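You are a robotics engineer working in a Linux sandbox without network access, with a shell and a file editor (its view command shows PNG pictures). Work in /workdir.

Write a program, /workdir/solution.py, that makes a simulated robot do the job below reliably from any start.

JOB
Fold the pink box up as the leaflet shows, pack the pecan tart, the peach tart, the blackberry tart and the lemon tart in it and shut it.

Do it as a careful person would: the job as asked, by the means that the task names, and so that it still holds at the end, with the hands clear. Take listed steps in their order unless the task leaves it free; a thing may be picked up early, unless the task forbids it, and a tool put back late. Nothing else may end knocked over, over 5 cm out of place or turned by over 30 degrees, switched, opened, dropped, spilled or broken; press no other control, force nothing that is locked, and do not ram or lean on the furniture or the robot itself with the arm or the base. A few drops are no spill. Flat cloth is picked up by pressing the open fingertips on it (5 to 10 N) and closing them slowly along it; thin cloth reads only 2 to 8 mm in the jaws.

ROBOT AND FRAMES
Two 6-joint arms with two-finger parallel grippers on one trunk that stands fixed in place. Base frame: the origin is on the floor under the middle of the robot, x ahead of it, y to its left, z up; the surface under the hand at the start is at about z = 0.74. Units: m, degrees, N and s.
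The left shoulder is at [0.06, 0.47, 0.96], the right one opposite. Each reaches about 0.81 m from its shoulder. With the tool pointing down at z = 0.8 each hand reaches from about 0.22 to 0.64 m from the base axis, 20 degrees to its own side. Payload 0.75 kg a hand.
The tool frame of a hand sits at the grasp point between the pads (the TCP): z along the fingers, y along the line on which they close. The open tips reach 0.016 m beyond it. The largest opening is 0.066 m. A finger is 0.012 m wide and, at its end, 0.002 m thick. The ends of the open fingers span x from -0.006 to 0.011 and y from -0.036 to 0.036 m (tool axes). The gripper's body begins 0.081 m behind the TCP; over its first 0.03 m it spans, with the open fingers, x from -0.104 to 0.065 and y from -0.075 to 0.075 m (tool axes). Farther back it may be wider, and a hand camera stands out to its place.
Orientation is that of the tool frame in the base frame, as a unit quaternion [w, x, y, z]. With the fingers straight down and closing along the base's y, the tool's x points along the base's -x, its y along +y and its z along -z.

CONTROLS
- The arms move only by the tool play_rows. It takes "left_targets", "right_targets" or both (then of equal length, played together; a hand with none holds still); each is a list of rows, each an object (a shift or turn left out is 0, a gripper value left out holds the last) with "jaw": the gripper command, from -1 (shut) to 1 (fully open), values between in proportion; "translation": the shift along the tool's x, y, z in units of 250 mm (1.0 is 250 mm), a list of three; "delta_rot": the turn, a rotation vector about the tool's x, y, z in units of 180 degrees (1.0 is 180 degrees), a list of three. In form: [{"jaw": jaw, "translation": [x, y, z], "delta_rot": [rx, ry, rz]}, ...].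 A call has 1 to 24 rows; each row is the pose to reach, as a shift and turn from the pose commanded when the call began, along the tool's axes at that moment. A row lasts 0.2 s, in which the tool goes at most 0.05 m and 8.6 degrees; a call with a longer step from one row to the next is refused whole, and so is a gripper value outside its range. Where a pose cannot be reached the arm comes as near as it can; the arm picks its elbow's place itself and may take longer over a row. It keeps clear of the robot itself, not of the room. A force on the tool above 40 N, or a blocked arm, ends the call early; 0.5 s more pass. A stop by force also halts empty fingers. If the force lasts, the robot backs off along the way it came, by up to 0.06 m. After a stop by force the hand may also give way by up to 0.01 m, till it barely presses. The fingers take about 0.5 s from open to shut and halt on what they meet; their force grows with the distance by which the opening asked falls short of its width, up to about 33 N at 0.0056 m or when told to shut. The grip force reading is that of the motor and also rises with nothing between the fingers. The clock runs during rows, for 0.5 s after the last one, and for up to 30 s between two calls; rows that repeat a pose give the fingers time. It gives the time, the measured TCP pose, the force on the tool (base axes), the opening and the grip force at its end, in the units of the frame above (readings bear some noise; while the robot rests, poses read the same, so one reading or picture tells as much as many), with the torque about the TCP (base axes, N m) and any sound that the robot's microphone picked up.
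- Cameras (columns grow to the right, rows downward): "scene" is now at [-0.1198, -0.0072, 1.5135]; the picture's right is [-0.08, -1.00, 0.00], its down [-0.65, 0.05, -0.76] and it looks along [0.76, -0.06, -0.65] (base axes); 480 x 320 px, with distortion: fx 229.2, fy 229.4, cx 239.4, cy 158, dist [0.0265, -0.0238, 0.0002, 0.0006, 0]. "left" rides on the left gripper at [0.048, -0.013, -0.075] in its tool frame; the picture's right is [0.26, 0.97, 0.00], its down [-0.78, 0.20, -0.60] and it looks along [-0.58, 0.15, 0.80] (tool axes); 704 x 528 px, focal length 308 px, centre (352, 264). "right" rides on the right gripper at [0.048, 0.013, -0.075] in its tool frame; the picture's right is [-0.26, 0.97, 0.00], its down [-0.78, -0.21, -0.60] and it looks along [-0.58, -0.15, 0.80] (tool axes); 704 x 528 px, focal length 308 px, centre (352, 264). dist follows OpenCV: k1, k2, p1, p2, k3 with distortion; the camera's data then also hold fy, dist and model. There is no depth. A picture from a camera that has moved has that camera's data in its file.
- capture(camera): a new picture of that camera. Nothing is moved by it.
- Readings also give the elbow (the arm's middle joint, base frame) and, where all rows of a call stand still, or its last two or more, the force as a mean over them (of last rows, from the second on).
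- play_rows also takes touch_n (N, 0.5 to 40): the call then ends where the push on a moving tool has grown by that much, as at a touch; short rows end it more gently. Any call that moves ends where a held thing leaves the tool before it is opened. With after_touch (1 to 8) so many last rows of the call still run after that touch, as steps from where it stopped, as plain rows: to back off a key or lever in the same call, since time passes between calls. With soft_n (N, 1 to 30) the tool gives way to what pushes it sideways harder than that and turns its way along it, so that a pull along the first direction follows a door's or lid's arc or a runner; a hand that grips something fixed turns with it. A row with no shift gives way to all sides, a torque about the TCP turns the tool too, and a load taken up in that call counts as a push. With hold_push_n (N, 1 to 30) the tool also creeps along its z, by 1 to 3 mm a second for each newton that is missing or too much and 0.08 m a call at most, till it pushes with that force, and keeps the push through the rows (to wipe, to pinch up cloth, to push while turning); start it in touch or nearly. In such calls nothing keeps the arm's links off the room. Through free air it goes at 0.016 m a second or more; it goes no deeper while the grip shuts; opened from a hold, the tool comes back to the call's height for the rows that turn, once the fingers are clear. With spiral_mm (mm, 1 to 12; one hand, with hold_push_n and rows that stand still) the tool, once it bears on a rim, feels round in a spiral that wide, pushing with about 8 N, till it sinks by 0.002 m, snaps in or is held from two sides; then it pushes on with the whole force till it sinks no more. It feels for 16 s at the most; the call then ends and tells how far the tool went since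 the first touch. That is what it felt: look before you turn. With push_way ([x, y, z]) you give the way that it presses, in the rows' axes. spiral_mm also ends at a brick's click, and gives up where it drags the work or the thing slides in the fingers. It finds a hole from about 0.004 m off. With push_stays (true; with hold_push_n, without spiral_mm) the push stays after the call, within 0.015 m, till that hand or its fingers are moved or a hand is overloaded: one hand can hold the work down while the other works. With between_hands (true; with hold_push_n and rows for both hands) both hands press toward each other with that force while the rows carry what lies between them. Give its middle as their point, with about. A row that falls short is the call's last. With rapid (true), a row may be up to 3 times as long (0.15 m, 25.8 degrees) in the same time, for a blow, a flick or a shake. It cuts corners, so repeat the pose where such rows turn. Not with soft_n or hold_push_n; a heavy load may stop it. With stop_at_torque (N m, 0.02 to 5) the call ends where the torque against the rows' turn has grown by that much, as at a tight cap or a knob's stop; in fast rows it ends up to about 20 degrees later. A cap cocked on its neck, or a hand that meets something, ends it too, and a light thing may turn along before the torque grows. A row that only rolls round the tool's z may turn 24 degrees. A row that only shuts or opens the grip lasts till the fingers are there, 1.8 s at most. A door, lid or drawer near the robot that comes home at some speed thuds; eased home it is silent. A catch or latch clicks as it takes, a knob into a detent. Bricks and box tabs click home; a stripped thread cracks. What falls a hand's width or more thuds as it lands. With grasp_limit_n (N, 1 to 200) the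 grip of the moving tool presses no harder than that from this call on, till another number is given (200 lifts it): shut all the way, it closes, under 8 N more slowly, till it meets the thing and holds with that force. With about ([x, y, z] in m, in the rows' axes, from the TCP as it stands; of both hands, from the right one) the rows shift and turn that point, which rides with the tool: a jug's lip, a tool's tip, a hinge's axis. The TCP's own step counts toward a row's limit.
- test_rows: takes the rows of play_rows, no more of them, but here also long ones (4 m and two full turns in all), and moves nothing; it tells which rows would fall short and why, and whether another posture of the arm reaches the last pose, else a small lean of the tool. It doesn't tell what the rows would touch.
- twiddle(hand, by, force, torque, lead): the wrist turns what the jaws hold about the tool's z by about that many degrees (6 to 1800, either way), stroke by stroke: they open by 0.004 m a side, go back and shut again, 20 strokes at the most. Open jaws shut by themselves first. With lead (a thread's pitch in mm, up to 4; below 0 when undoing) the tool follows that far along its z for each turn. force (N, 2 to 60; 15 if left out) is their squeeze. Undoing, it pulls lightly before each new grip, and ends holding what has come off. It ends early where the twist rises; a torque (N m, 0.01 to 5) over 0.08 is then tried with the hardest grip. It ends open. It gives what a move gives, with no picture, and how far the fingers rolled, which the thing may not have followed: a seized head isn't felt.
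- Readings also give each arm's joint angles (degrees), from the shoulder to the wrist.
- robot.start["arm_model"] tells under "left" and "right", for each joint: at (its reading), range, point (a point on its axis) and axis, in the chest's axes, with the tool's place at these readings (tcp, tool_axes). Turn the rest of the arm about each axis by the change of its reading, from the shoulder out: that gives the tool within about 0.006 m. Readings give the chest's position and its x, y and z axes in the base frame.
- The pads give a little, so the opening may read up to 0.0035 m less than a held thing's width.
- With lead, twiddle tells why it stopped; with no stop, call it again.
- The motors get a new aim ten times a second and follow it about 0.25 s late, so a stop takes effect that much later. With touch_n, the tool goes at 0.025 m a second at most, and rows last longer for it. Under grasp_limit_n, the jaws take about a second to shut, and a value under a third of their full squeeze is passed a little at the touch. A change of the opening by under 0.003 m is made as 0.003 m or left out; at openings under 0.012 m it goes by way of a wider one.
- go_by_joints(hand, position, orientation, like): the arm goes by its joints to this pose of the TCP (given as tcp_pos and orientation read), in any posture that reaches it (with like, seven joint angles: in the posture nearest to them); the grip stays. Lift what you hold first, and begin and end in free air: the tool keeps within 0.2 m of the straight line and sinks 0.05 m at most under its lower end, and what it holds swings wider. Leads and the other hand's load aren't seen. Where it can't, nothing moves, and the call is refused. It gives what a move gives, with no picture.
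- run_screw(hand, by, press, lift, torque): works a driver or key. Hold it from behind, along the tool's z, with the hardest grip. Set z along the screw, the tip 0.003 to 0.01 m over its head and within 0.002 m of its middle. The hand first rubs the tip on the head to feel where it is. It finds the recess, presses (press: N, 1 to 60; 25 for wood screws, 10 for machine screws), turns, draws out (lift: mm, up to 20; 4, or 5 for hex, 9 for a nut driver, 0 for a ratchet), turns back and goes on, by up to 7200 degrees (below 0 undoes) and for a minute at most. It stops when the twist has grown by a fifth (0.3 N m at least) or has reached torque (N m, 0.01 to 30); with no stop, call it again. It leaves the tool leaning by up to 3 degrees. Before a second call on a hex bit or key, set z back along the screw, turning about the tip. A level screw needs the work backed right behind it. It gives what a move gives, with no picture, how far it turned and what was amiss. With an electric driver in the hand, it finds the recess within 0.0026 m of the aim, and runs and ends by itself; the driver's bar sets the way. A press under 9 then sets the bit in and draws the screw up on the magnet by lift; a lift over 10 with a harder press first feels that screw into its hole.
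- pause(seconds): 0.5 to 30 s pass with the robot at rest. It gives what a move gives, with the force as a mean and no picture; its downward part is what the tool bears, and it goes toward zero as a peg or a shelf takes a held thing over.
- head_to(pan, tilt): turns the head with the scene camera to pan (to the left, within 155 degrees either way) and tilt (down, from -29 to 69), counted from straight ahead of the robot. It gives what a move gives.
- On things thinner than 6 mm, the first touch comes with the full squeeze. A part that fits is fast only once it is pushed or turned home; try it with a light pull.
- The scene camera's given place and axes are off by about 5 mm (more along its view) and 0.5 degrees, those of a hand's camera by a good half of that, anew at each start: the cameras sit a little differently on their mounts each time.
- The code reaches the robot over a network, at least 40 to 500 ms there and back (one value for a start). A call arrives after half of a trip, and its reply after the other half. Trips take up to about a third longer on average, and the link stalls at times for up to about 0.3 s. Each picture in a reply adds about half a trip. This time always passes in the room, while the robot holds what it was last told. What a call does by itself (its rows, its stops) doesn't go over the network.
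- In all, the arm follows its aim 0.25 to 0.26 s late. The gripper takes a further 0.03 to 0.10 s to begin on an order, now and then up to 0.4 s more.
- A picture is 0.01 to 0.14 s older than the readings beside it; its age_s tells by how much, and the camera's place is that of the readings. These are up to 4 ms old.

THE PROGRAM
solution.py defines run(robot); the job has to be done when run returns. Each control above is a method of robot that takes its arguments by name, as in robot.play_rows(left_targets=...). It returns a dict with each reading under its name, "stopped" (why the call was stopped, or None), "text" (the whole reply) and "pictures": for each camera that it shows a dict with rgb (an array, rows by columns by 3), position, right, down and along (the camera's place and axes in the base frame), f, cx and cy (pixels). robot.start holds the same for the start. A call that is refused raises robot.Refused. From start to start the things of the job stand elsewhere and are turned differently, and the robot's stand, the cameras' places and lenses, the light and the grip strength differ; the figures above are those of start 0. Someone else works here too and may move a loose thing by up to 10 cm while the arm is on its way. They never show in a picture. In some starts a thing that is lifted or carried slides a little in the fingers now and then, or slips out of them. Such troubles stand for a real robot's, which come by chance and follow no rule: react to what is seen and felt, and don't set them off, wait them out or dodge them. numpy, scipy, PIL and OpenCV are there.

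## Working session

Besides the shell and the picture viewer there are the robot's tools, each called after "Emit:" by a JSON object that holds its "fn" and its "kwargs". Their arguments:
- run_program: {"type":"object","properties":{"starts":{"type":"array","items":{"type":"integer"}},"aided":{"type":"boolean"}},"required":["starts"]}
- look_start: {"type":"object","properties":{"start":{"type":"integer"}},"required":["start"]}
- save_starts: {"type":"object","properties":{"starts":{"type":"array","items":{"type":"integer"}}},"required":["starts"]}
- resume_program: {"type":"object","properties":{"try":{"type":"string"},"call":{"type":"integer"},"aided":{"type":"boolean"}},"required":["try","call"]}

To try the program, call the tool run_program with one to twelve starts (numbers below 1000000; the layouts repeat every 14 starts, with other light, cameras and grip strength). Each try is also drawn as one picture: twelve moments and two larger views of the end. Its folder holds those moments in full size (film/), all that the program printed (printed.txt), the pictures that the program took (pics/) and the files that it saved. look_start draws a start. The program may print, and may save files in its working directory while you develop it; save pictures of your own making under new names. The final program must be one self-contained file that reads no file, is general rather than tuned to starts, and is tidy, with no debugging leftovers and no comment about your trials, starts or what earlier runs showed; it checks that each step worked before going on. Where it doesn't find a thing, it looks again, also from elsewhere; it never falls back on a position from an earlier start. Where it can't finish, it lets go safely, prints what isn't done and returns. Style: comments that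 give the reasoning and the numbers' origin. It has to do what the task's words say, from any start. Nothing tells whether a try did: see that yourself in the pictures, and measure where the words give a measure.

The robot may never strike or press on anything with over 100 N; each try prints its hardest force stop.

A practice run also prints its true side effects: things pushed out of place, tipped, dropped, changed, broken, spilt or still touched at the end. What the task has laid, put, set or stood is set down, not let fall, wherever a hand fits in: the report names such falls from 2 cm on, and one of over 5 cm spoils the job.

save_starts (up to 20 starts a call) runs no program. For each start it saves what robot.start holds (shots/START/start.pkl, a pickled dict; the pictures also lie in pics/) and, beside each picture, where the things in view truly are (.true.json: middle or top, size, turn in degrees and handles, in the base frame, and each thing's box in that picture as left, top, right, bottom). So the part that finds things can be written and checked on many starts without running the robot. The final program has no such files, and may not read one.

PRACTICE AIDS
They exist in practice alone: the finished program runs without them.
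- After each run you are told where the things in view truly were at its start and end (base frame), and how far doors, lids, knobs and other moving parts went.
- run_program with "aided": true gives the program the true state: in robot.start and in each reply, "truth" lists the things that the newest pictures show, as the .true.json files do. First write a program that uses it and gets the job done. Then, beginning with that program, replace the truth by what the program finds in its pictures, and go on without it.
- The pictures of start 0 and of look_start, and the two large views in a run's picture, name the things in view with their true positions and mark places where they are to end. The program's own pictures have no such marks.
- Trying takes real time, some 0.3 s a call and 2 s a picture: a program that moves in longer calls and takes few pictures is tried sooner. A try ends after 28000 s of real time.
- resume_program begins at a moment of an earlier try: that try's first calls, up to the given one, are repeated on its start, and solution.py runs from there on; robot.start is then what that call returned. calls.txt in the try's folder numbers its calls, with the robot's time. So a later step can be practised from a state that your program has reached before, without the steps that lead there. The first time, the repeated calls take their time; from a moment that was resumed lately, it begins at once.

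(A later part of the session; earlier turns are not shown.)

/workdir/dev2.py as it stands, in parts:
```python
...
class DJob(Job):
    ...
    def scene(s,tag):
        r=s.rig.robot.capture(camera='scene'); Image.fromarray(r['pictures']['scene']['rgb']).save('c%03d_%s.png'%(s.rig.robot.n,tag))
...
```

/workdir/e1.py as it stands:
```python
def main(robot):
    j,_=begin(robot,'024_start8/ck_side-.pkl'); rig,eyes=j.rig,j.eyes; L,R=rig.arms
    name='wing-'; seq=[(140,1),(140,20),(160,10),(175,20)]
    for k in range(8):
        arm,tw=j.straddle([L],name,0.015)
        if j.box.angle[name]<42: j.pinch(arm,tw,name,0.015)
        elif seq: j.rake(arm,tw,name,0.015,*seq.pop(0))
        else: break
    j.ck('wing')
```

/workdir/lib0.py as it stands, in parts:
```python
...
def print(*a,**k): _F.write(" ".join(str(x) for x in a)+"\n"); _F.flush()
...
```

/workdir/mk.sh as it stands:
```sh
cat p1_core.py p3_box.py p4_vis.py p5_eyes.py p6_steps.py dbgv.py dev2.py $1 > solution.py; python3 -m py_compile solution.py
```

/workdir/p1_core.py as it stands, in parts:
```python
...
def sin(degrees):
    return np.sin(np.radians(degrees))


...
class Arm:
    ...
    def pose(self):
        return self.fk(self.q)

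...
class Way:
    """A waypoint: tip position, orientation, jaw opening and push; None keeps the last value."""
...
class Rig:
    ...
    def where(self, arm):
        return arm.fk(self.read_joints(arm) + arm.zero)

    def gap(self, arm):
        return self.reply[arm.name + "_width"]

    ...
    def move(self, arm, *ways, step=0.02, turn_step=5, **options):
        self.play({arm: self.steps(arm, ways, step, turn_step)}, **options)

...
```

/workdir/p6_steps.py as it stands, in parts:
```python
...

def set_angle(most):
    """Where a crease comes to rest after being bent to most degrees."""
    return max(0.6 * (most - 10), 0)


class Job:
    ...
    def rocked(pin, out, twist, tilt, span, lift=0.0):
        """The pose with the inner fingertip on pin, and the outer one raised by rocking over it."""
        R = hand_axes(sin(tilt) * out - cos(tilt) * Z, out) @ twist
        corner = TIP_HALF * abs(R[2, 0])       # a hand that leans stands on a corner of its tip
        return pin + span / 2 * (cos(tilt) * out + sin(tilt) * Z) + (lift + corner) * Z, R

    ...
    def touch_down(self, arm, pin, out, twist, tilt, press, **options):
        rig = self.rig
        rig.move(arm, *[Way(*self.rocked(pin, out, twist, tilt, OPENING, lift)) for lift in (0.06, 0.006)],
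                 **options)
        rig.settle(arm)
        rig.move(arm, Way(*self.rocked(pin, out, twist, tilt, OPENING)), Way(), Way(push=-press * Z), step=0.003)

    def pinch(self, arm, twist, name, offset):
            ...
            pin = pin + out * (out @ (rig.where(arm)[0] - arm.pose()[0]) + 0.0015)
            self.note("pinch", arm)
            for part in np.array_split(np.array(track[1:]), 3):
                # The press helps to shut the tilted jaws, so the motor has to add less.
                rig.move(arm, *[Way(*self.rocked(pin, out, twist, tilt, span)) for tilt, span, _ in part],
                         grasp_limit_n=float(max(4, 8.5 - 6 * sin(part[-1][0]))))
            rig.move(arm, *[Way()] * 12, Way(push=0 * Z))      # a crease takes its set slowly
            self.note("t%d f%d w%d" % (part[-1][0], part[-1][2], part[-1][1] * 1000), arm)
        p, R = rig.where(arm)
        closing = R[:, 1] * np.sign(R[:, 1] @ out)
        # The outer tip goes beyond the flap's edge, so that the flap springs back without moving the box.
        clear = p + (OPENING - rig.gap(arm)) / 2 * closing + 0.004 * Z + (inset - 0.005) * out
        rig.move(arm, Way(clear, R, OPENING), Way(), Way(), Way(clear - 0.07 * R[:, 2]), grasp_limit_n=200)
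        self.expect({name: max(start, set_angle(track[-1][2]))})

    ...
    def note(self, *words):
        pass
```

```bash
cd /workdir; cat p4_vis.py p5_eyes.py
```

```text
# ---------------------------------------------------------------- pictures

# Where the open fingers stand in the left camera's picture; the right one's is its mirror image.
FINGER_PIXELS = [[(0, 150), (255, 150), (262, 205), (150, 400), (110, 528), (0, 528)],
                 [(435, 205), (470, 205), (704, 335), (704, 528), (440, 528), (425, 260)]]


class View:
    """A picture with its camera's place (t) and axes (R) in the base frame."""

    def __init__(self, picture, hand=None):
        self.rgb = picture["rgb"]
        self.focal = vec(picture["f"], picture.get("fy", picture["f"]))
        self.centre = vec(picture["cx"], picture["cy"])
        self.dist = np.array(picture["dist"], float) if "dist" in picture else None
        u, _, v = np.linalg.svd(np.stack([picture["right"], picture["down"], picture["along"]], 1))
        self.R, self.t = u @ v, np.array(picture["position"], float)
        self.slack = vec(0.008, 0.008, 0.008, 0.012, 0.012, 0.012)   # doubt about t (m) and R (rad)
        self.smooth = cv2.GaussianBlur(self.rgb.astype("f4"), (0, 0), 0.7)
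        red, green, blue = np.moveaxis(np.log(self.smooth + 12), 2, 0)
        # Differences of logarithms don't change with the light: about 0.15 on the card and 0 on
        # wood, paper and the card's grey cut edge.
        self.pink = (red + blue) / 2 - green
        self.light = np.log(self.smooth @ vec(0.4, 0.1, 0.5).astype("f4") + 25)
        self.clear = np.ones(self.rgb.shape[:2], "u1")
        if hand:
            cv2.fillPoly(self.clear, [np.array(p, "i4") for p in FINGER_PIXELS], 0)
            self.clear = np.ascontiguousarray(self.clear[:, ::-1] if hand == "right" else self.clear)

    def project(self, points, shift=np.zeros(6)):
        """Pixel coordinates (array indices) and depth, with the camera moved by shift."""
        c = (points - self.t - shift[:3]) @ (rot(shift[3:]) @ self.R)
        xy = c[:, :2] / np.maximum(c[:, 2:], 1e-3)
        if self.dist is not None:
            r2 = np.minimum((xy ** 2).sum(1, keepdims=True), 2)
            xy = xy * (1 + self.dist[0] * r2 + self.dist[1] * r2 ** 2)
        return xy * self.focal + self.centre - 0.5, c[:, 2]

    def placed(self, t, R):
        twin = copy.copy(self)
        twin.t, twin.R = t, R
        return twin

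    def shifted(self, shift):
        return self.placed(self.t + shift[:3], rot(shift[3:]) @ self.R)

    def sample(self, layer, pixels):
        return map_coordinates(layer, [pixels[..., 1], pixels[..., 0]], order=1, mode="nearest")

    def shows(self, pixels, depth):
        height, width = self.clear.shape
        inside = (depth > 0.03) & (pixels > 4).all(1) & (pixels < [width - 5, height - 5]).all(1)
        index = np.where(inside[:, None], pixels, 0).astype(int)
        return inside & (self.clear[index[:, 1], index[:, 0]] > 0)


def _edge_samples():
    """Points every 4 mm round all panels: panel, place, way along, and the crease there, if any."""
    rows = []
    creases = {name: PANELS[name][1][:2] for name in CREASES}
    for index, (name, (_, outline)) in enumerate(PANELS.items()):
        own = [c for c in CREASES if name in (c, PANELS[c][0])]
        for a, b in zip(outline, np.roll(outline, -1, 0)):
            count = int(np.linalg.norm(b - a) / 0.004)
            for p in a + (b - a) * (np.arange(count)[:, None] + 0.5) / max(count, 1):
                crease = -1
                for c in own:
                    start, end = creases[c]
                    f = np.clip((p - start) @ (end - start) / ((end - start) @ (end - start)), 0, 1)
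                    if np.linalg.norm(start + f * (end - start) - p) < 0.001:
                        crease = CREASES.index(c)
                rows.append([index, crease, *p, 0, *unit(b - a), 0])
    rows = np.array(rows)
    return rows[:, 0].astype(int), rows[:, 1].astype(int), rows[:, 2:5], rows[:, 5:8]


EDGE_PANEL, EDGE_CREASE, EDGE_PLACE, EDGE_ALONG = _edge_samples()
HULLS = [cv2.convexHull(outline.astype("f4"))[:, 0].astype(float) for _, outline in PANELS.values()]


def panel_frames(box):
    frames = box.frames()
    return np.array([frames[name][0] for name in PANELS]), np.array([frames[name][1] for name in PANELS])


def hidden(points, eye, Rs, ts, own=-1):
    """Which points lie behind a panel other than their own."""
    covered = np.zeros(len(points), bool)
    for index, hull in enumerate(HULLS):
        a, b = (points - ts[index]) @ Rs[index], (eye - ts[index]) @ Rs[index]
        top = np.sign(b[2]) * CARD / 2
        crosses = (own != index) & ((a[:, 2] - top) * np.sign(b[2]) < -0.0008)
        if crosses.any():
            a = a[crosses]
            hit = (a + (b - a) * ((top - a[:, 2]) / (b[2] - a[:, 2] + 1e-12))[:, None])[:, None, :2] - hull
            side = np.roll(hull, -1, 0) - hull
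            inside = (side[:, 0] * hit[..., 1] - side[:, 1] * hit[..., 0]) / np.linalg.norm(side, axis=1)
            covered[crosses] |= inside.min(1) > -0.0005
    return covered


class Outline:
    """The edges of the box's faces that a view should show, and where the picture has them."""

    def __init__(self, view, box, panels=None):
        self.view = view
        Rs, ts = panel_frames(box)
        fold = np.r_[[box.angle[name] for name in CREASES], 0][EDGE_CREASE]
        keep = (EDGE_CREASE < 0) | (fold > 40)          # a crease shows only once it is well folded
        if panels is not None:
            keep &= np.isin(EDGE_PANEL, [list(PANELS).index(name) for name in panels])
        panel, along, fold = EDGE_PANEL[keep], EDGE_ALONG[keep], fold[keep]
        R, t = Rs[panel], ts[panel]
        outward = np.cross(along, Z)
        sight = view.t - np.einsum("nij,nj->ni", R, EDGE_PLACE[keep]) - t
        facing = (sight * R[:, :, 2]).sum(1) / np.linalg.norm(sight, axis=1)
        face = np.sign(facing)[:, None]
        # At a crease the inner faces meet short of it, and the outer ones go round it.
        mitre = np.minimum(np.tan(np.radians(fold / 2)), np.where(facing > 0, 3, 0.5))[:, None]
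        place = EDGE_PLACE[keep] + CARD / 2 * face * (Z - mitre * outward)
        points = np.einsum("nij,nj->ni", R, place) + t
        pixels, depth = view.project(points)
        tangent = view.project(points + 1e-4 * np.einsum("nij,nj->ni", R, along))[0] - pixels
        across = view.project(points + 1e-4 * np.einsum("nij,nj->ni", R, outward))[0] - pixels
        normal = tangent[:, ::-1] * [1, -1] / (np.linalg.norm(tangent, axis=1, keepdims=True) + 1e-12)
        normal *= np.sign((normal * across).sum(1))[:, None]
        # Inside a fold there is no edge to see, and a face seen edge-on is too narrow.
        seen = view.shows(pixels, depth) & (abs(facing) > 0.15) & ((fold == 0) | (facing < 0))
        seen[seen] = ~hidden(points[seen], view.t, Rs, ts, panel[seen])
        self.panel, self.place, self.pixels, self.normal = panel[seen], place[seen], pixels[seen], normal[seen]
        # A crease is rounded, and a face that hangs over lies in deep shade.
        self.weight = (np.where(fold == 0, 1.0, 0.3) * np.where(face[:, 0] * R[:, 2, 2] < -0.1, 0.3, 1))[seen]

    def search(self, reach):
        """Within reach pixels across each edge: where the pink face ends, and how clearly (0 to 1)."""
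        view = self.view
        stride = 0.5 if reach < 10 else 1.0
        offsets = np.arange(-reach - 3, reach + 3.01, stride)
        line = self.pixels[:, None] + self.normal[:, None] * offsets[:, None]
        pink, light = view.sample(view.pink, line), view.sample(view.light, line)
        one, n = int(1 / stride), len(offsets) - int(6 / stride)
        pink, light = ([layer[:, k * one:k * one + n] for k in range(7)] for layer in (pink, light))
        inner = (pink[0] + pink[1]) / 2
        fade = (pink[1] + pink[2] - pink[4] - pink[5]) / 2
        step = light[2] - light[4]
        strength = np.maximum(fade, 0) / 0.12 + np.minimum(abs(step), 1.2) / 0.5
        # The face must be pink and lit; black beyond it is a finger, not the card's end.
        strength *= np.clip((inner - 0.03) / 0.04, 0, 1) * (light[1] > np.log(58))
        strength *= np.where((light[6] < np.log(52)) & (light[1] > np.log(100)), 0.2, 1)
        offsets = offsets[3 * one:3 * one + n]
        best = np.clip((strength * np.exp(-0.5 * (offsets / (0.9 * reach)) ** 2)).argmax(1), 1, n - 2)
        a, b, c = (strength[np.arange(len(best)), best + k] for k in (-1, 0, 1))
        found = offsets[best] + stride * np.clip(0.5 * (a - c) / np.minimum(a - 2 * b + c, -1e-6), -1, 1)
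        self.target = self.pixels + self.normal * found[:, None]
        self.clarity = np.clip((b - 0.2) / 0.5, 0, 1) * (b >= np.maximum(a, c) * 0.9)
        return self

    def misfit(self, frames, shift):
        Rs, ts = frames
        points = np.einsum("nij,nj->ni", Rs[self.panel], self.place) + ts[self.panel]
        return ((self.view.project(points, shift)[0] - self.target) * self.normal).sum(1)


def support(views, box, panels=None, reach=2.0):
    """How many of the edge points that should show are found, and how many should show."""
    outlines = [Outline(view, box, panels).search(reach) for view in views]
    return sum(o.clarity @ o.weight for o in outlines), sum(o.weight.sum() for o in outlines)


def changed(box, changes):
    """The box with x, y, yaw and crease angles changed by the given amounts."""
    moved = box.copy(**{k: getattr(box, k) + v for k, v in changes.items() if k not in CREASES})
    return moved.folded({k: box.angle[k] + v for k, v in changes.items() if k in CREASES})


def linearise(outlines, box, doubt):
    """The misfits, and how they change per spread of each unknown: the box's, then the cameras'."""
    def misfits(frames, shifts):
        return np.concatenate([o.misfit(frames, s) for o, s in zip(outlines, shifts)])

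    frames, still = panel_frames(box), np.zeros((len(outlines), 6))
    slack = np.concatenate([o.view.slack for o in outlines])
    misfit = misfits(frames, still)
    columns = [misfits(panel_frames(changed(box, {k: 1e-3 * v})), still) for k, v in doubt.items()]
    columns += [misfits(frames, d.reshape(-1, 6)) for d in 1e-3 * np.diag(slack)]
    return misfit, (np.array(columns) - misfit).T / 1e-3


def refine(views, box, doubt, reaches=(12, 8, 5, 3, 2, 2)):
    """Fits the box, and small shifts of the cameras, to the edges.

    doubt gives the prior spread of what may change: "x" and "y" in m, "yaw" and creases in
    degrees. Returns the box, the shifted views and the spread that is left.
    """
    count = len(doubt)
    spread = np.r_[list(doubt.values()), np.concatenate([view.slack for view in views])]

    def state(x):
        shifts = (x * spread)[count:].reshape(-1, 6)
        return changed(box, dict(zip(doubt, x * spread))), [v.shifted(s) for v, s in zip(views, shifts)]

    x = np.zeros(len(spread))
    for reach in reaches:
        current, shifted = state(x)
        outlines = [Outline(view, current).search(reach) for view in shifted]
        trust = np.concatenate([o.clarity * o.weight for o in outlines])
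        misfit, J = linearise(outlines, current, doubt)
        scale, change = max(0.8, 0.3 * reach), np.zeros_like(x)
        for wide in (2, 2, 1, 1, 1, 1):
            # Neighbouring points err together, so each counts as a third of a measurement.
            w = trust / (1 + ((misfit + J @ change) / (wide * scale)) ** 2) ** 2 / scale ** 2 / 3
            A = J.T @ (J * w[:, None]) + np.eye(len(x))
            change = -np.linalg.solve(A, J.T @ (w * misfit) + x)
        x = x + change
    return (*state(x), dict(zip(doubt, np.sqrt(np.diag(np.linalg.inv(A))) * spread)))


def promise(view, box, doubt):
    """How much a picture from this view would tell about the unknowns (log of the gain)."""
    outline = Outline(view, box)
    outline.target = outline.pixels
    _, J = linearise([outline], box, doubt)
    A = J.T @ (J * outline.weight[:, None]) / 3 + np.eye(J.shape[1])
    return -0.5 * np.log(np.diag(np.linalg.inv(A))[:len(doubt)]).sum()


def carried_by(name):
    """A panel and all that hang on it."""
    return [name] + [c for child in CREASES if PANELS[child][0] == name for c in carried_by(child)]


def scan(views, box, name, low=0, high=175):
    """The crease's angle that the edges bear out best."""
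    def score(angle):
        found, due = support(views, box.folded({name: angle}), carried_by(name), reach=4.0)
        return found - 0.35 * due - 0.02 * abs(angle - box.angle[name])
    return box.folded({name: max(np.arange(low, high + 1, 2.0), key=score)})


# ---------------------------------------------------------------- calibration

# Outline points of the two open fingertips in the left camera's picture, and the tips' corners.
TIP_PIXELS = {-1: [(190, 173.5), (249.2, 170.2), (248.4, 199.6), (198.3, 289.5)],
              1: [(500, 245.3), (452.2, 219.1), (439.8, 242.7), (448.5, 289.5)]}
TIP_CORNERS = np.array([TIP + (x * 0.00515, side * OPENING / 2, 0) for side in (-1, 1) for x in (1, -1)])


def tip_corners(view, hand):
    """The four corners of the dark fingertips in a picture, each where two fitted lines cross."""
    value = view.smooth.max(2)
    shifts = np.mgrid[-30:31, -30:31].reshape(2, -1).T
    corners = []
    for side in (-1, 1):
        shape = np.array(TIP_PIXELS[side if hand == "left" else -side]) - 0.5
        if hand == "right":
            shape[:, 0] = view.rgb.shape[1] - 1 - shape[:, 0]
        points = np.array([np.linspace(a + 0.12 * (b - a), b - 0.12 * (b - a), 20)
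                           for a, b in zip(shape, shape[1:])])
        normals = np.array([unit((b - a)[::-1] * [1, -1]) for a, b in zip(shape, shape[1:])])[:, None]
        normals *= np.sign((normals * (points[:, :1] - shape.mean(0))).sum(2, keepdims=True))
        tries = points + shifts[:, None, None]
        contrast = np.log((view.sample(value, tries + 2.5 * normals) + 8)
                          / (view.sample(value, tries - 2.5 * normals) + 8))
        points = points + shifts[np.minimum(contrast, 0.6).sum((1, 2)).argmax()]
        offsets = np.arange(-5, 5.01, 0.25)
        rise = np.diff(view.sample(value, points[:, :, None] + normals[:, :, None] * offsets[:, None]))
        rise = np.maximum(rise, 0) ** 3 + 1e-9
        points = points + normals * ((rise * (offsets[:-1] + 0.125)).sum(2) / rise.sum(2))[..., None]
        fits = [cv2.fitLine(p.astype("f4"), cv2.DIST_WELSCH, 0.5, 0.01, 0.01).ravel().astype(float)
                for p in points]
        lines = [np.cross([x, y, 1], [x + dx, y + dy, 1]) for dx, dy, x, y in fits]
        corners += [c[:2] / c[2] for c in (np.cross(lines[0], lines[1]), np.cross(lines[1], lines[2]))]
    return np.array(corners)


POSE_DOUBT = {"x": 0.01, "y": 0.01, "yaw": 3.0}
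# How far a hand's camera may be from where it is reckoned (m, rad), before and after calibration.
ROUGH_SLACK = np.repeat([0.008, 0.05], 3)
FINE_SLACK = np.repeat([0.001, 0.004], 3)


class Eyes:
    """Takes pictures, calibrates the arms by them and keeps track of the box."""

    def __init__(self, rig):
        self.rig = rig
        self.box = None
        self.blank, self.nominal, self.slack, self.surveys = {}, {}, {}, []
        for arm in rig.arms:
            view = View(rig.reply["pictures"][arm.name], arm.name)
            p, R = rig.read_tcp(arm)
            self.blank[arm] = view
            self.nominal[arm] = R.T @ (view.t - p) - TIP, R.T @ view.R
            self.slack[arm] = ROUGH_SLACK
        self.mount = dict(self.nominal)

    def camera(self, arm, p, R):
        """The place and axes of a hand's camera when the fingertips have this pose."""
        place, axes = self.mount[arm]
        return p + R @ place, R @ axes

    def snap(self, arm):
        picture = self.rig.robot.capture(camera=arm.name)["pictures"][arm.name]
        view = View(picture, arm.name).placed(*self.camera(arm, *self.rig.where(arm)))
        view.arm, view.slack, view.joints = arm, self.slack[arm], self.rig.read_joints(arm)
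        return view

    def viewpoints(self, arm, target, distance, height):
        """Reachable hand poses that put the target in the part of the picture clear of the fingers."""
        place, axes = self.mount[arm]
        ray = unit(axes @ vec(0, -0.33, 1))
        other = [a for a in self.rig.arms if a is not arm][0]
        busy = other.outline(other.q)
        poses = []
        for lean, headings in ((0, [0]), (20, range(0, 360, 45)), (38, range(0, 360, 45))):
            for heading in headings:
                sight = turn(Z, heading) @ vec(sin(lean), 0, -cos(lean))
                for roll in range(0, 360, 45):
                    R = turn(sight, roll) @ hand_axes(sight, Y) @ hand_axes(ray, Y).T
                    p = target - distance * sight - R @ place
                    low = (p + np.vstack([HAND_BODY, 0.035 * Y, -0.035 * Y]) @ R.T)[:, 2].min()
                    if low > TABLE + height and self.rig.margin(arm, [(p, R)], busy) > 8:
                        poses.append((p, R))
        return poses

    def aim(self, arm, target, doubt, distance=0.2, height=0.08, avoid=()):
        """Goes to the viewpoint that tells the most, at little travel and unlike those to avoid."""
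        def worth(pose):
            q = arm.ik(*pose)
            view = self.blank[arm].placed(*self.camera(arm, *pose))
            view.slack = FINE_SLACK
            novelty = min([np.linalg.norm(q - old) for old in avoid] + [1.5])
            return promise(view, self.box, doubt) - 0.5 * np.linalg.norm(q - arm.q) + 3 * novelty

        poses = self.viewpoints(arm, target, distance, height) or self.viewpoints(arm, target, 0.3, height)
        if not poses:
            raise Trouble("no place to look from")
        self.rig.travel(arm, *max(poses, key=worth), OPENING, height)

    def survey(self, arm, spots):
        """Pictures of the box from unlike postures, each with its camera fitted to the box."""
        views = []
        for spot in spots:
            self.aim(arm, self.box.point(*spot), POSE_DOUBT, avoid=[v.joints + arm.zero for v in views])
            view = self.snap(arm)
            view.slack = ROUGH_SLACK
            _, (view,), _ = refine([view], self.box, {}, (30, 30, 20, 12, 8, 5, 3, 2))
            found, due = support([view], self.box)
            if found > max(60, 0.6 * due):
                views.append(view)
        if len(views) < len(spots) - 1:
            raise Trouble("the box is not where it was seen")
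        return views

    def calibrate(self, views):
        """Solves for the joints' zero errors and the cameras' mounts, from these and earlier surveys."""
        self.surveys.append((self.box, [Outline(view, self.box).search(2) for view in views]))
        arms = self.rig.arms
        own = {arm: [o.view for _, outlines in self.surveys for o in outlines if o.view.arm is arm]
               for arm in arms}
        corners = {arm: np.median([tip_corners(view, arm.name) for view in own[arm]], axis=0)
                   for arm in arms if own[arm]}
        # Zero errors are under a degree at the arm and some degrees at the wrist; then the mount.
        per_arm = np.r_[np.radians([0.7, 0.7, 0.7, 3, 3, 3]), [0.003] * 3, [0.005] * 3]
        spread = np.r_[per_arm, per_arm, [0.03, 0.03, 8] * len(self.surveys)]
        zeros = {}

        def misfit(x):
            errors, v = [x], x * spread
            for arm, part in zip(arms, v[:24].reshape(2, 12)):
                place, axes = self.nominal[arm]
                zeros[arm], self.mount[arm] = part[:6], (place + part[6:9], rot(part[9:]) @ axes)
                if own[arm]:
                    tips = own[arm][0].placed(*self.mount[arm]).project(TIP_CORNERS - TIP)[0]
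                    errors.append(((tips - corners[arm]) / 0.4).ravel())
            for (box, outlines), move in zip(self.surveys, v[24:].reshape(-1, 3)):
                self.box = changed(box, dict(zip(POSE_DOUBT, move)))
                frames = panel_frames(self.box)
                for o in outlines:
                    t, R = self.camera(o.view.arm, *o.view.arm.fk(o.view.joints + zeros[o.view.arm]))
                    errors.append(o.misfit(frames, np.r_[t - o.view.t, rotvec(R @ o.view.R.T)]) * o.clarity / 4)
            return np.concatenate(errors)

        misfit(least_squares(misfit, np.zeros(len(spread)), loss="soft_l1").x)
        for arm in corners:
            arm.q, arm.zero = arm.q + zeros[arm] - arm.zero, zeros[arm]
            self.slack[arm] = FINE_SLACK

    def glance(self, arm, creases=()):
        """Measures the box's place and the named creases from where the hand is."""
        doubt = {**POSE_DOUBT, **dict.fromkeys(creases, 10.0)}
        views = [self.snap(arm)]
        box, shifted, _ = refine(views, self.box, doubt, (25, 16, 10, 6, 4))
        for name in creases:
            box = scan(shifted, box, name)
        self.box, shifted, left = refine(views, box, doubt, (6, 4, 3, 2, 2))
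        return shifted, left

    def look(self, arm, spot, creases=(), **aiming):
        """The same from a viewpoint chosen for it; spot is given in the box's frame."""
        self.aim(arm, self.box.point(*spot), {**POSE_DOUBT, **dict.fromkeys(creases, 10.0)}, **aiming)
        return self.glance(arm, creases)
```

View /workdir/runs/028_start8/film.png

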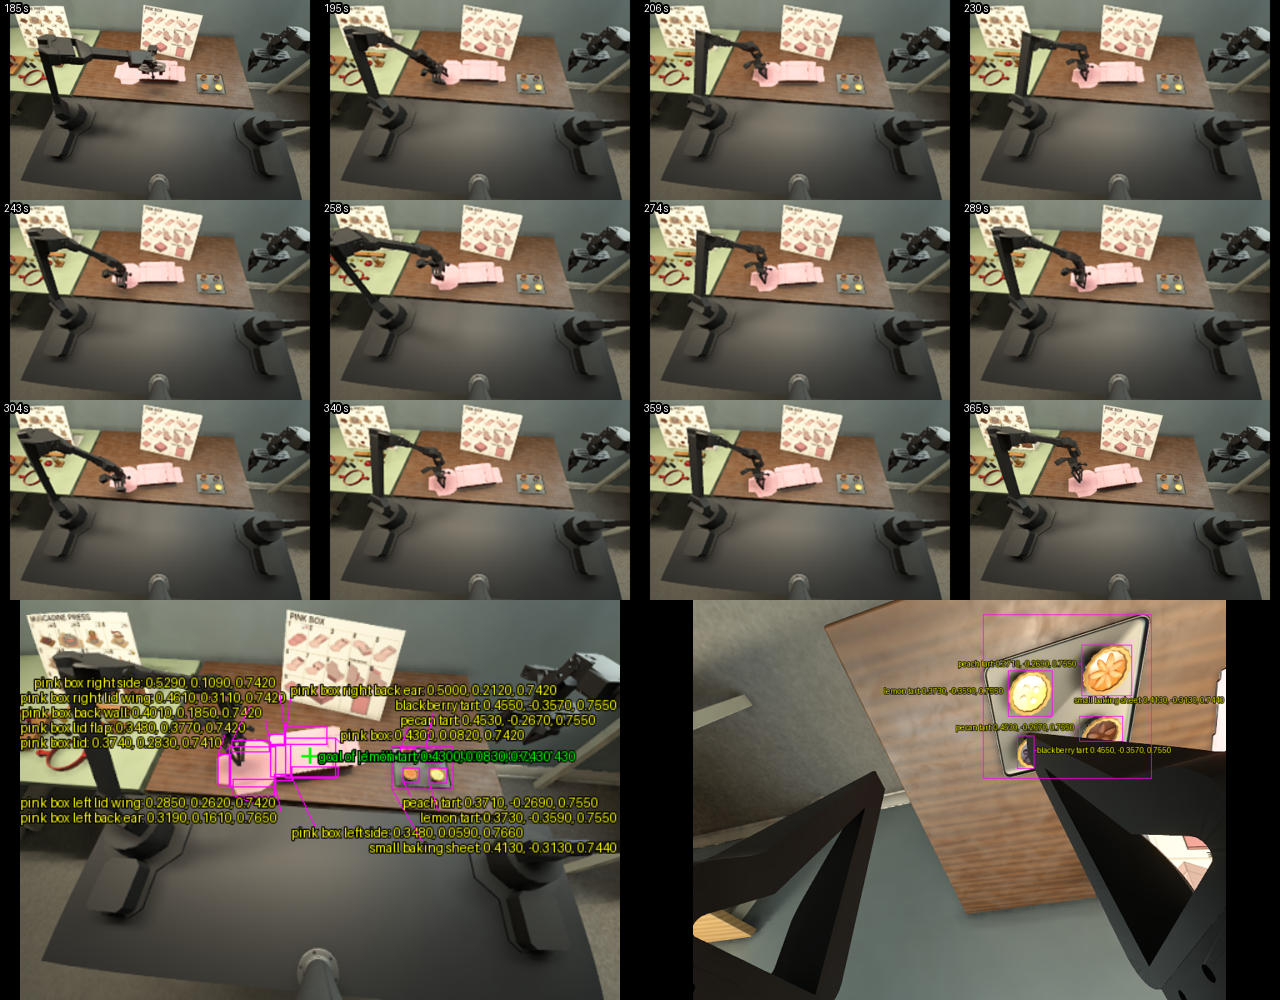

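```bash
cd /workdir; ls start0 start0/pics; cat mont.py; python3 mont.py 2 700 runs/028_start8/v015_left.png runs/028_start8/v016_left.png runs/028_start8/v018_left.png runs/028_start8/v023_left.png; ls shots | head -30
```

```text
start0:
pics

start0/pics:
000_left.json
000_left.png
000_right.json
000_right.png
000_scene.json
000_scene.png
import sys,glob
from PIL import Image, ImageDraw
def mont(files,cols,w,out='dbg/a.png',rot=True):
    ims=[]
    for f in files:
        im=Image.open(f).convert('RGB')
        if rot and ('left' in f.split('/')[-1] or 'right' in f.split('/')[-1]): im=im.rotate(180)
        im=im.resize((w,int(w*im.height/im.width)),Image.LANCZOS); ImageDraw.Draw(im).text((4,4),f.split('/')[-1],fill=(255,255,0)); ims.append(im)
    h=max(i.height for i in ims); rows=(len(ims)+cols-1)//cols
    W=Image.new('RGB',(w*cols,h*rows))
    for i,im in enumerate(ims): W.paste(im,((i%cols)*w,(i//cols)*h))
    W.save(out)
if __name__=='__main__':
    cols,w=int(sys.argv[1]),int(sys.argv[2]); mont(sys.argv[3:],cols,w)
0
1
10
11
12
13
2
3
4
5
6
7
8
9
```

View /workdir/dbg/a.png

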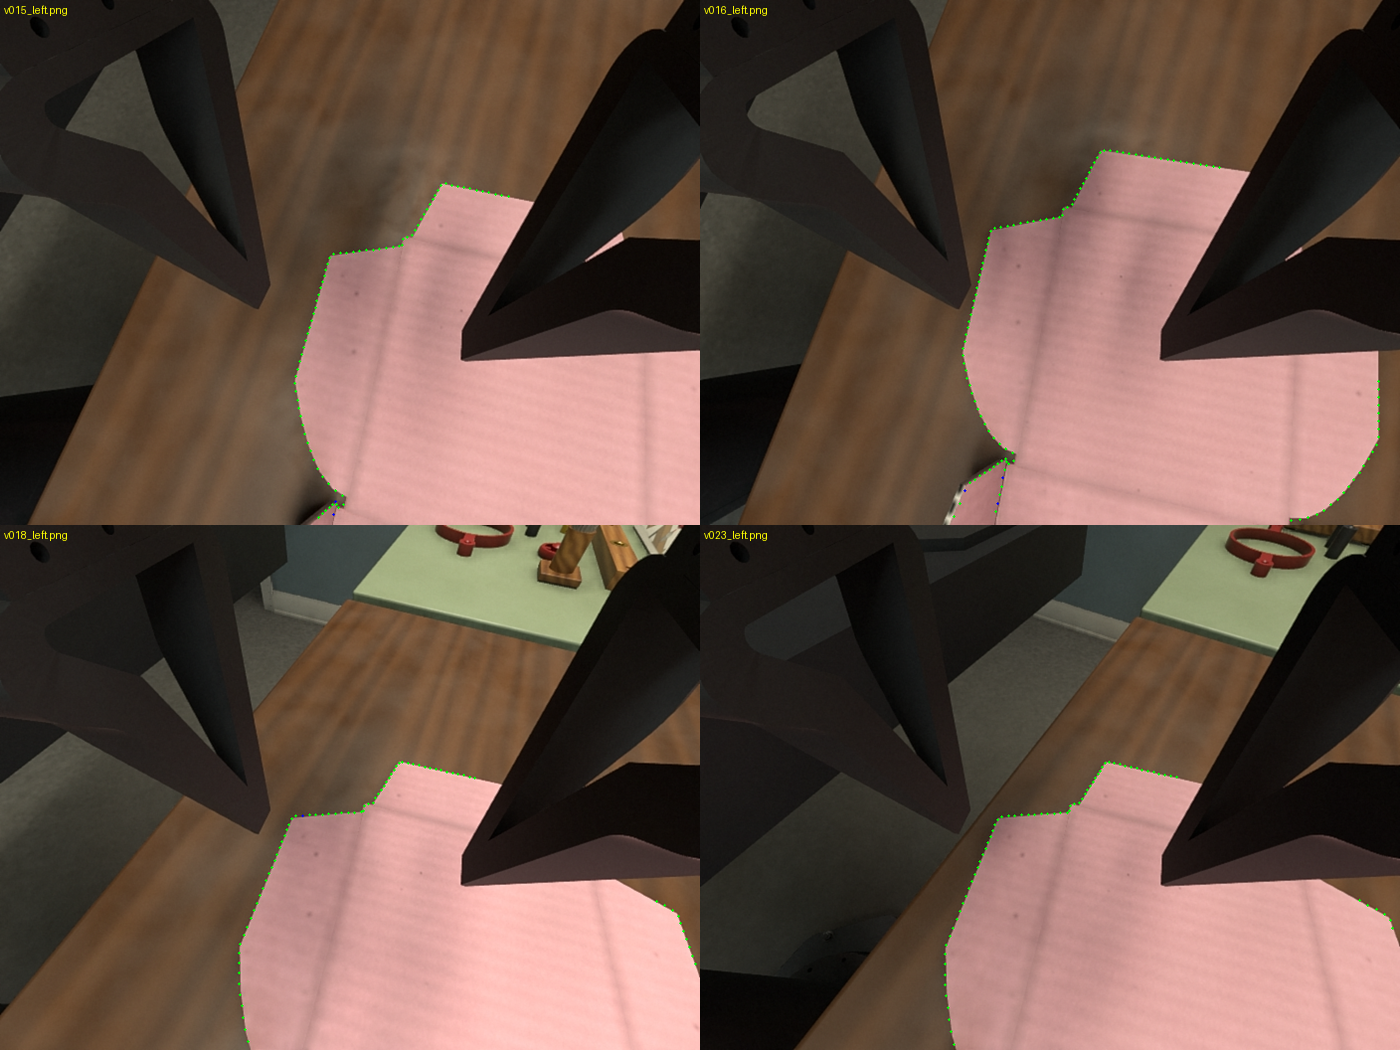

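```bash
cd /workdir; python3 - <<'E'
import json,glob
d=json.load(open(glob.glob('shots/8/pics/*scene.true.json')[0]))
for t in (d if isinstance(d,list) else d.get('things',d)):
    print(json.dumps(t)[:420])
E
cat runs/028_start8/printed.txt | tail -20 | cut -c1-400
```

```text
{"name": "pink box", "centre": [0.445, 0.049, 0.741], "size": [0.153, 0.163, 0.003], "yaw": 1.0, "tilt": 0, "foot_top_z": [0.74, 0.743], "box": [219, 109, 258, 138]}
{"name": "pecan tart", "centre": [0.453, -0.267, 0.755], "size": [0.051, 0.051, 0.022], "yaw": -179.0, "tilt": 0, "foot_top_z": [0.744, 0.766], "box": [304, 118, 316, 129]}
{"name": "pink box inside", "top": [0.445, 0.051, 0.743], "size": [0.126, 0.126], "yaw": 1.0}
{"name": "peach tart", "centre": [0.371, -0.269, 0.755], "size": [0.051, 0.051, 0.022], "yaw": -142.0, "tilt": 0, "foot_top_z": [0.744, 0.766], "box": [306, 134, 319, 145]}
{"name": "blackberry tart", "centre": [0.455, -0.357, 0.755], "size": [0.051, 0.051, 0.022], "yaw": -105.0, "tilt": 0, "foot_top_z": [0.744, 0.766], "box": [324, 119, 337, 130]}
{"name": "lemon tart", "centre": [0.373, -0.359, 0.755], "size": [0.051, 0.051, 0.022], "yaw": -68.0, "tilt": 0, "foot_top_z": [0.744, 0.766], "box": [327, 134, 341, 146]}
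{"name": "small baking sheet", "centre": [0.413, -0.313, 0.744], "size": [0.17, 0.19, 0.009], "yaw": -179.0, "tilt": 0, "foot_top_z": [0.74, 0.749], "box": [297, 117, 346, 151]}
{"name": "pink box left side", "centre": [0.343, 0.048, 0.741], "moves": "turns", "axis": [-0.01, 1.0, 0.0], "pivot": [0.368, 0.049, 0.741], "now": -0.0, "shut_open": [90.0, 0.0], "box": [219, 135, 256, 148]}
{"name": "pink box left front ear", "centre": [0.344, -0.059, 0.741], "handles": [[0.354, -0.082, 0.741]], "moves": "turns", "axis": [-1.0, -0.01, 0.0], "pivot": [0.343, -0.03, 0.741], "now": -0.0, "shut_open": [90.0, 0.0], "box": [255, 138, 269, 148]}
{"name": "pink box left back ear", "centre": [0.342, 0.155, 0.741], "handles": [[0.352, 0.177, 0.741]], "moves": "turns", "axis": [1.0, 0.01, 0.0], "pivot": [0.341, 0.127, 0.741], "now": 0.0, "shut_open": [90.0, 0.0], "box": [206, 135, 220, 145]}
{"name": "pink box front wall", "centre": [0.446, -0.058, 0.741], "moves": "turns", "axis": [-1.0, -0.01, 0.0], "pivot": [0.445, -0.032, 0.741], "now": -0.0, "shut_open": [90.0, 0.0], "box": [257, 111, 268, 139]}
{"name": "pink box wall top", "centre": [0.446, -0.087, 0.741], "moves": "turns", "axis": [-1.0, -0.01, 0.0], "pivot": [0.446, -0.083, 0.741], "now": -0.0, "shut_open": [90.0, 0.0], "box": [268, 112, 270, 138]}
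{"name": "pink box inner wall", "centre": [0.446, -0.115, 0.741], "handles": [[0.446, -0.132, 0.741]], "moves": "turns", "axis": [-1.0, -0.01, 0.0], "pivot": [0.446, -0.09, 0.741], "now": 0.0, "shut_open": [90.0, 0.0], "box": [270, 112, 281, 139]}
{"name": "pink box back wall", "centre": [0.444, 0.157, 0.741], "moves": "turns", "axis": [1.0, 0.01, 0.0], "pivot": [0.444, 0.131, 0.741], "now": -0.0, "shut_open": [90.0, 0.0], "box": [207, 108, 223, 136]}
{"name": "pink box left lid wing", "centre": [0.351, 0.261, 0.741], "handles": [[0.336, 0.273, 0.741]], "moves": "turns", "axis": [-0.01, 1.0, 0.0], "pivot": [0.371, 0.258, 0.741], "now": 0.0, "shut_open": [90.0, 0.0], "box": [175, 132, 206, 141]}
{"name": "pink box right side", "centre": [0.547, 0.05, 0.741], "moves": "turns", "axis": [0.01, -1.0, 0.0], "pivot": [0.521, 0.05, 0.741], "now": -0.0, "shut_open": [90.0, 0.0], "box": [224, 101, 257, 111]}
```

```bash
cd /workdir; for r in 023_start8 024_start8 025_start8; do echo == $r; grep -E "down|pinch| t[0-9]|most" runs/$r/log.txt | cut -c1-150 | head -16; done; grep -n "def pinch" -A36 runs/023_start8/solution.py | grep -v '"""' | cut -c1-170 | head -50
```

```text
== 023_start8
#30 pinch L e[-5.9  0.8  0.1] F[-6  5 22] w58.5 (441.0 49.0 0.0) 
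#31 t14 f18 w61 L e[ 1.3  0.6 -1.7] F[-5  3 21] w56.2 (441.0 49.0 0.0) S-=18
#32 t27 f33 w60 L e[ 1.   0.9 -2.5] F[-7  2 22] w55.0 (441.0 49.0 0.0) S-=31
#33 t40 f48 w58 L e[-1.   0.4 -2.9] F[-10   4  26] w52.3 (441.0 49.0 0.0) S-=43
#45 pinch L e[-3.  -3.3  0.3] F[-1 -1 16] w54.6 (442.0 48.0 1.0) S-=17
#46 t14 f35 w60 L e[-0.2 -1.6 -1.9] F[-4  0 14] w51.1 (442.0 48.0 0.0) S-=36
#47 t28 f53 w57 L e[-2.2 -1.6 -3. ] F[-8  2 19] w48.0 (442.0 48.0 0.0) S-=50
#48 t40 f68 w55 L e[-5.  -1.4 -3.2] F[-7  2 23] w45.2 (442.0 48.0 0.0) S-=62
#60 pinch L e[-5.4  1.  -0.2] F[-9  9 25] w60.5 (448.0 47.0 1.0) S-=31
#61 t14 f52 w58 L e[ 2.8  1.3 -1.6] F[-3  0 20] w51.5 (448.0 47.0 1.0) S-=51
#62 t27 f70 w53 L e[ 1.5  1.9 -2.5] F[-5  2 20] w44.5 (448.0 47.0 1.0) S-=69
#63 t39 f88 w47 L e[ 4.3  2.1 -6.4] F[-4 -2 20] w27.3 (448.0 47.0 1.0) S-=101
back (most recent call last):
    arm=j.pinch([L],name,off); eyes.look(arm,(0.05*(1 if '+' in name else -1),0.03,0.02),[name])
  File "solution.py", line 914, in pinch
== 024_start8
#75 most 144 inset 30 last 19.7 L e[-4.9  0.5  0.6] F[-13   7  23] w20.3 (459.0 44.0 3.0) S-=127
#86 most 146 inset 31 last 20.0 L e[-8.8 -2.8  0.4] F[-13   5  22] w20.3 (465.0 47.0 2.0) S-=128
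#97 most 155 inset 39 last 20.2 L e[-6.3 -0.3  0.8] F[-14   7  22] w21.8 (475.0 51.0 2.0) S-=137 FE-=-4 BE-=-4
Traceback (most recent call last):
  File "solution.py", line 912, in pinch
== 025_start8
#109 most 142 inset 40 last 27.5 L e[-0.7  2.7  0.1] F[-8  4 22] w26.9 (484.0 51.0 2.0) S-=131
#120 pinch L e[-1.7  3.4  1.5] F[-9  3 29] w51.1 (486.0 49.0 2.0) S-=75
#121 t14 f21 w61 L e[ 6.7  5.  -5.2] F[-2  0 10] w21.5 (482.0 51.0 2.0) S-=75
#122 t27 f39 w59 L e[  1.5   9.2 -13.4] F[-7  2  2] w0.0 (479.0 54.0 3.0) S-=75
#123 t40 f57 w55 L e[  3.6  12.5 -17.2] F[-8  2  3] w0.0 (479.0 54.0 3.0) S-=75
887:    def pinch(self, arms, name, offset, most=120):
889-
890-        The inner fingertip presses the card down beside the crease, and the outer pad squeezes the
891-        flap's edge and takes it up by friction as the hand rocks over the inner tip.
893-        rig = self.rig
894-        middle, out, along, _ = self.box.crease(name)
895-        origin = middle + offset * along + CARD / 2 * Z
896-        length, start = reach_of(name), self.box.angle[name]
897-        inset = min(OPENING - 0.004 - length * cos(start), 0.022)
898-        rise = length * sin(start)
899-
900-        def pose(twist, tilt, span, lift=0.0):
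901-            R = hand_axes(sin(tilt) * out - cos(tilt) * Z, out) @ twist
902-            corner = TIP_HALF * abs(R[2, 0])
903-            return origin - inset * out + span / 2 * (cos(tilt) * out + sin(tilt) * Z) + (lift + corner) * Z, R
904-
905-        # The edge stays at one spot of the pad, which ties the jaws' span and the tilt to the fold.
906-        track = []
907-        for fold in np.arange(start, most, 3.0):
908-            edge = vec(inset + length * cos(fold), length * sin(fold))
909-            span = np.sqrt(max(edge @ edge - rise ** 2, 1e-6))
910-            tilt = np.degrees(np.arctan2(edge[1], edge[0]) - np.arctan2(rise, span))
911-            if tilt > 42:
912-                break
913-            track.append((tilt, span, fold))
914-        arm, twist = self.plan(arms, lambda t: [pose(t, -3, OPENING, 0.07), pose(t, -3, OPENING)]
915-                               + [pose(t, *step[:2]) for step in track[3::4] + track[-1:]])
916-        rig.park(self.other(arm))
917-        rig.travel(arm, *pose(twist, -3, OPENING, 0.08), OPENING)
918-        # At -3 degrees the outer tip is on the table when the inner one is on the 3 mm card.
919-        rig.glide(arm, Way(*pose(twist, -3, OPENING, 0.006)), grasp_limit_n=8)
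920-        rig.settle(arm)
921-        rig.move(arm, Way(*pose(twist, -3, OPENING)), step=0.003)
922-        with suppress(Stopped):
923-            rig.move(arm, Way(push=-17 * Z))
```

```bash
cd /workdir; ls dbg | head -40; python3 - <<'E'
from PIL import Image
import glob
for f in sorted(glob.glob('dbg/*leaf*'))+sorted(glob.glob('runs/*/*leaf*')): print(f, Image.open(f).size)
E
```

```text
a.png
b.png
f00_left.png
f01_left.png
f02_left.png
f03_left.png
f04_left.png
f05_left.png
f06_left.png
f07_left.png
f08_left.png
f09_left.png
f10_scene.png
f11_right.png
f12_right.png
f13_right.png
f14_right.png
f15_right.png
f16_right.png
f17_right.png
f18_right.png
f19_scene.png
k0.png
k1.png
k12.png
k3.png
k5.png
k7.png
k9.png
lefts.png
rights.png
scenes.png
```

```bash
cd /workdir; python3 - <<'E'
s=open('p6_steps.py').read()
old=s[s.index("        # At -3 degrees the outer tip"):s.index("        p, R = rig.where(arm)\n        closing")]
new='''        self.touch_down(arm, pin, out, twist, LEVEL, 15, grasp_limit_n=8)
        self.note("down", arm)
        with suppress(Stopped):
            # Rock slowly at first: the outer tip can slide up to the edge only once the table
            # bears little of it, and must be there before it has risen by the card's thickness.
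            rig.move(arm, *[Way(*self.rocked(pin, out, twist, tilt, track[0][1]), 0)
                            for tilt in np.r_[[LEVEL] * 5, np.linspace(LEVEL, 0, 12)]])
            # Closing drags the box a little; rock about the tip where it now is.
            pin = pin + out * (out @ (rig.where(arm)[0] - arm.pose()[0]) + 0.0015)
            self.note("pinch", arm)
            for part in np.array_split(np.array(track[1:]), 4):
                # The press helps to shut the tilted jaws, so the motor has to add less.
                rig.move(arm, *[Way(*self.rocked(pin, out, twist, tilt, span)) for tilt, span, _ in part],
                         grasp_limit_n=float(max(4, 8.5 - 6 * sin(part[-1][0]))))
                self.note("t%d f%d w%d" % (part[-1][0], part[-1][2], part[-1][1] * 1000), arm)
                if rig.gap(arm) < part[-1][1] - 0.015:
                    break
            rig.move(arm, *[Way()] * 12, Way(push=0 * Z))      # a crease takes its set slowly
'''
s=s.replace(old,new).replace("def set_angle","# At this tilt the outer fingertip grazes the table when the inner one is on the 3 mm card.\nLEVEL = -2.4\n\n\ndef set_angle")
open('p6_steps.py','w').write(s)
E
sed -i 's/for k in range(8):/for k in range(7):/' e1.py; sh mk.sh e1.py
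```

```text
(no output)
```

Emit:
{"fn": "resume_program", "kwargs": {"try": "024_start8", "call": 101, "aided": true}}

```text
start 8: the program ran to its end; ended at 323 s after 72 calls; force stops 0; side effects: none; picture: runs/029_start8/film.png
truly, at the start (base frame, m): pink box middle [0.445, 0.049, 0.741], turned 1.0 degrees; pecan tart middle [0.453, -0.267, 0.755], turned -179.0 degrees; pink box inside top [0.445, 0.051, 0.743], turned 1.0 degrees; peach tart middle [0.371, -0.269, 0.755], turned -142.0 degrees; blackberry tart middle [0.455, -0.357, 0.755], turned -105.0 degrees; lemon tart middle [0.373, -0.359, 0.755], turned -68.0 degrees; small baking sheet middle [0.413, -0.313, 0.744], turned -179.0 degrees; pink box left side middle [0.343, 0.048, 0.741], turned to -0.0 degrees (shut 90.0, open 0.0); pink box left front ear middle [0.344, -0.059, 0.741], turned to -0.0 degrees (shut 90.0, open 0.0); pink box left back ear middle [0.342, 0.155, 0.741], turned to 0.0 degrees (shut 90.0, open 0.0); pink box front wall middle [0.446, -0.058, 0.741], turned to -0.0 degrees (shut 90.0, open 0.0); pink box wall top middle [0.446, -0.087, 0.741], turned to -0.0 degrees (shut 90.0, open 0.0); pink box inner wall middle [0.446, -0.115, 0.741], turned to 0.0 degrees (shut 90.0, open 0.0); pink box back wall middle [0.444, 0.157, 0.741], turned to -0.0 degrees (shut 90.0, open 0.0); pink box left lid wing middle [0.351, 0.261, 0.741], turned to 0.0 degrees (shut 90.0, open 0.0); pink box right side middle [0.547, 0.05, 0.741], turned to -0.0 degrees (shut 90.0, open 0.0)
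truly, at the end (base frame, m): pink box middle [0.45, 0.071, 0.742], turned 14.0 degrees; pecan tart middle [0.453, -0.267, 0.755], turned -179.0 degrees; pink box inside top [0.449, 0.073, 0.743], turned 14.0 degrees; peach tart middle [0.371, -0.269, 0.755], turned -142.0 degrees; blackberry tart middle [0.455, -0.357, 0.755], turned -105.0 degrees; lemon tart middle [0.373, -0.359, 0.755], turned -68.0 degrees; pink box left lid wing middle [0.308, 0.254, 0.742], turned to 0.2 degrees (shut 90.0, open 0.0); pink box lid middle [0.398, 0.274, 0.741], turned to 0.0 degrees (shut 90.0, open 0.0); pink box left back ear middle [0.34, 0.153, 0.765], turned to -0.7 degrees (shut 90.0, open 0.0); pink box lid flap middle [0.374, 0.368, 0.742], turned to 0.5 degrees (shut 90.0, open 0.0); pink box back wall middle [0.423, 0.175, 0.742], turned to -0.1 degrees (shut 90.0, open 0.0); pink box right lid wing middle [0.486, 0.3, 0.742], turned to 0.5 degrees (shut 90.0, open 0.0); pink box left side middle [0.366, 0.05, 0.765], turned to 68.9 degrees (shut 90.0, open 0.0); pink box right back ear middle [0.522, 0.2, 0.742], turned to 0.2 degrees (shut 90.0, open 0.0); small baking sheet middle [0.413, -0.313, 0.744], turned -179.0 degrees; pink box right side middle [0.549, 0.096, 0.742], turned to 0.3 degrees (shut 90.0, open 0.0)
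truly, parts that move: pink box left side turns from 90 (shut) to 0 (open) degrees: -0 at the start, -0 to 69.9 on the way, 68.9 at the end; pink box left front ear turns from 90 (shut) to 0 (open) degrees: -0 at the start, -0.6 to -0 on the way, -0.6 at the end; pink box left back ear turns from 90 (shut) to 0 (open) degrees: 0 at the start, -0.7 to 0 on the way, -0.7 at the end; pink box front wall turns from 90 (shut) to 0 (open) degrees: -0 at the start, -0 to 0.2 on the way, 0.1 at the end; pink box wall top turns from 90 (shut) to 0 (open) degrees: -0 at the start, -0.1 to -0 on the way, -0.1 at the end; pink box inner wall turns from 90 (shut) to 0 (open) degrees: 0 at the start, -0.1 to 0 on the way, -0.1 at the end; pink box back wall turns from 90 (shut) to 0 (open) degrees: -0 at the start, -0.1 to -0 on the way, -0.1 at the end; pink box left lid wing turns from 90 (shut) to 0 (open) degrees: 0 at the start, 0 to 3.6 on the way, 0.2 at the end
```

```bash
cd /workdir; cut -c1-150 runs/029_start8/log.txt | head -34
```

```text
LOOK15 (479.9 56.3 1.9) S-=71 W-=-3 sup 78/81 sd 1.5 1.3 0.3 2.0 | true (482.0 53.0 2.0) 
#107 down L e[-1.2  1.1 -0.3] F[-3  0 16] w65.9 (482.0 53.0 2.0) S-=70
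#108 pinch L e[-2.   1.  -0.9] F[-8  2 16] w58.9 (481.0 52.0 2.0) S-=70 W-=3
#109 t10 f11 w61 L e[ 3.5  2.6 -2.1] F[ 3 -1 11] w44.9 (479.0 54.0 3.0) S-=70
LOOK16 (475.6 60.7 4.2) S-=71 sup 101/103 sd 1.5 1.4 0.3 1.7 | true (478.0 57.0 4.0) 
#117 down L e[ 1.   0.9 -0.2] F[-3  0 17] w65.9 (478.0 57.0 4.0) S-=70
#118 pinch L e[-1.8  0.9 -0.8] F[-9  3 18] w60.5 (476.0 56.0 5.0) S-=70 W-=4
#119 t10 f15 w61 L e[ 2.4  3.6 -2.2] F[ 3 -2 10] w44.5 (473.0 59.0 5.0) S-=69
LOOK17 (474.9 68.4 8.0) S-=71 W-=86 sup 16/38 sd 5.6 2.2 0.9 10.0 | true (465.0 64.0 8.0) 
#129 most 140 inset 34 last 24.2 L e[-2.9 -0.1 -0.2] F[-12   2  15] w21.8 (465.0 63.0 8.0) S-=69
LOOK18 (469.4 66.5 8.5) S-=71 sup 80/80 sd 2.0 1.3 0.3 1.7 | true (470.0 63.0 8.0) 
#137 down L e[ 2.9 -2.  -0.3] F[ 1  0 10] w65.9 (470.0 63.0 8.0) S-=69
#138 pinch L e[-0.5 -1.8 -0.6] F[-4  0 15] w61.6 (469.0 64.0 9.0) S-=69 W-=4
#139 t10 f14 w61 L e[ 4.1 -0.  -1.9] F[0 1 7] w43.7 (466.0 65.0 9.0) S-=69
LOOK19 (466.6 68.7 9.7) S-=71 sup 69/69 sd 2.0 1.3 0.3 2.0 | true (467.0 65.0 10.0) 
#147 down L e[ 1.2 -1.6 -0.1] F[-1  1  7] w65.9 (467.0 65.0 10.0) S-=69
#148 pinch L e[-0.5 -1.3 -0.5] F[-6  3 13] w60.5 (467.0 65.0 10.0) S-=69 W-=3
#149 t10 f14 w61 L e[ 3.8 -0.2 -1.7] F[1 0 6] w43.7 (464.0 66.0 10.0) S-=69
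LOOK20 (461.3 70.1 11.2) S-=71 sup 72/73 sd 2.0 1.3 0.3 2.0 | true (462.0 66.0 11.0) 
#157 down L e[-0.3  0.4 -0.6] F[-1  0 14] w65.5 (462.0 66.0 11.0) S-=69
#158 pinch L e[-0.3  0.5 -0.7] F[-4  4 16] w60.1 (462.0 67.0 11.0) S-=69 W-=3
#159 t10 f14 w61 L e[ 3.3  1.4 -1.5] F[-1  2  8] w47.6 (460.0 67.0 12.0) S-=69
#160 t21 f29 w59 L e[ 0.8  3.4 -6. ] F[-6  2  2] w23.4 (455.0 69.0 13.0) S-=69
LOOK21 (454.6 72.5 12.9) S-=71 sup 75/75 sd 2.1 1.4 0.4 2.1 | true (455.0 69.0 13.0) 
#168 down L e[-0.5  1.8 -0.5] F[ 0  0 14] w65.5 (455.0 69.0 13.0) S-=69
#169 pinch L e[-0.7  2.  -0.7] F[-5  4 15] w59.7 (455.0 69.0 13.0) S-=69 W-=3
#170 t10 f15 w61 L e[ 3.8  1.8 -1.4] F[ 0  1 10] w49.1 (453.0 69.0 13.0) S-=69
#171 t21 f30 w59 L e[ 0.6  5.6 -5.6] F[-2  2  3] w20.3 (449.0 71.0 15.0) S-=69
CK wing call 173 t 323.2
```

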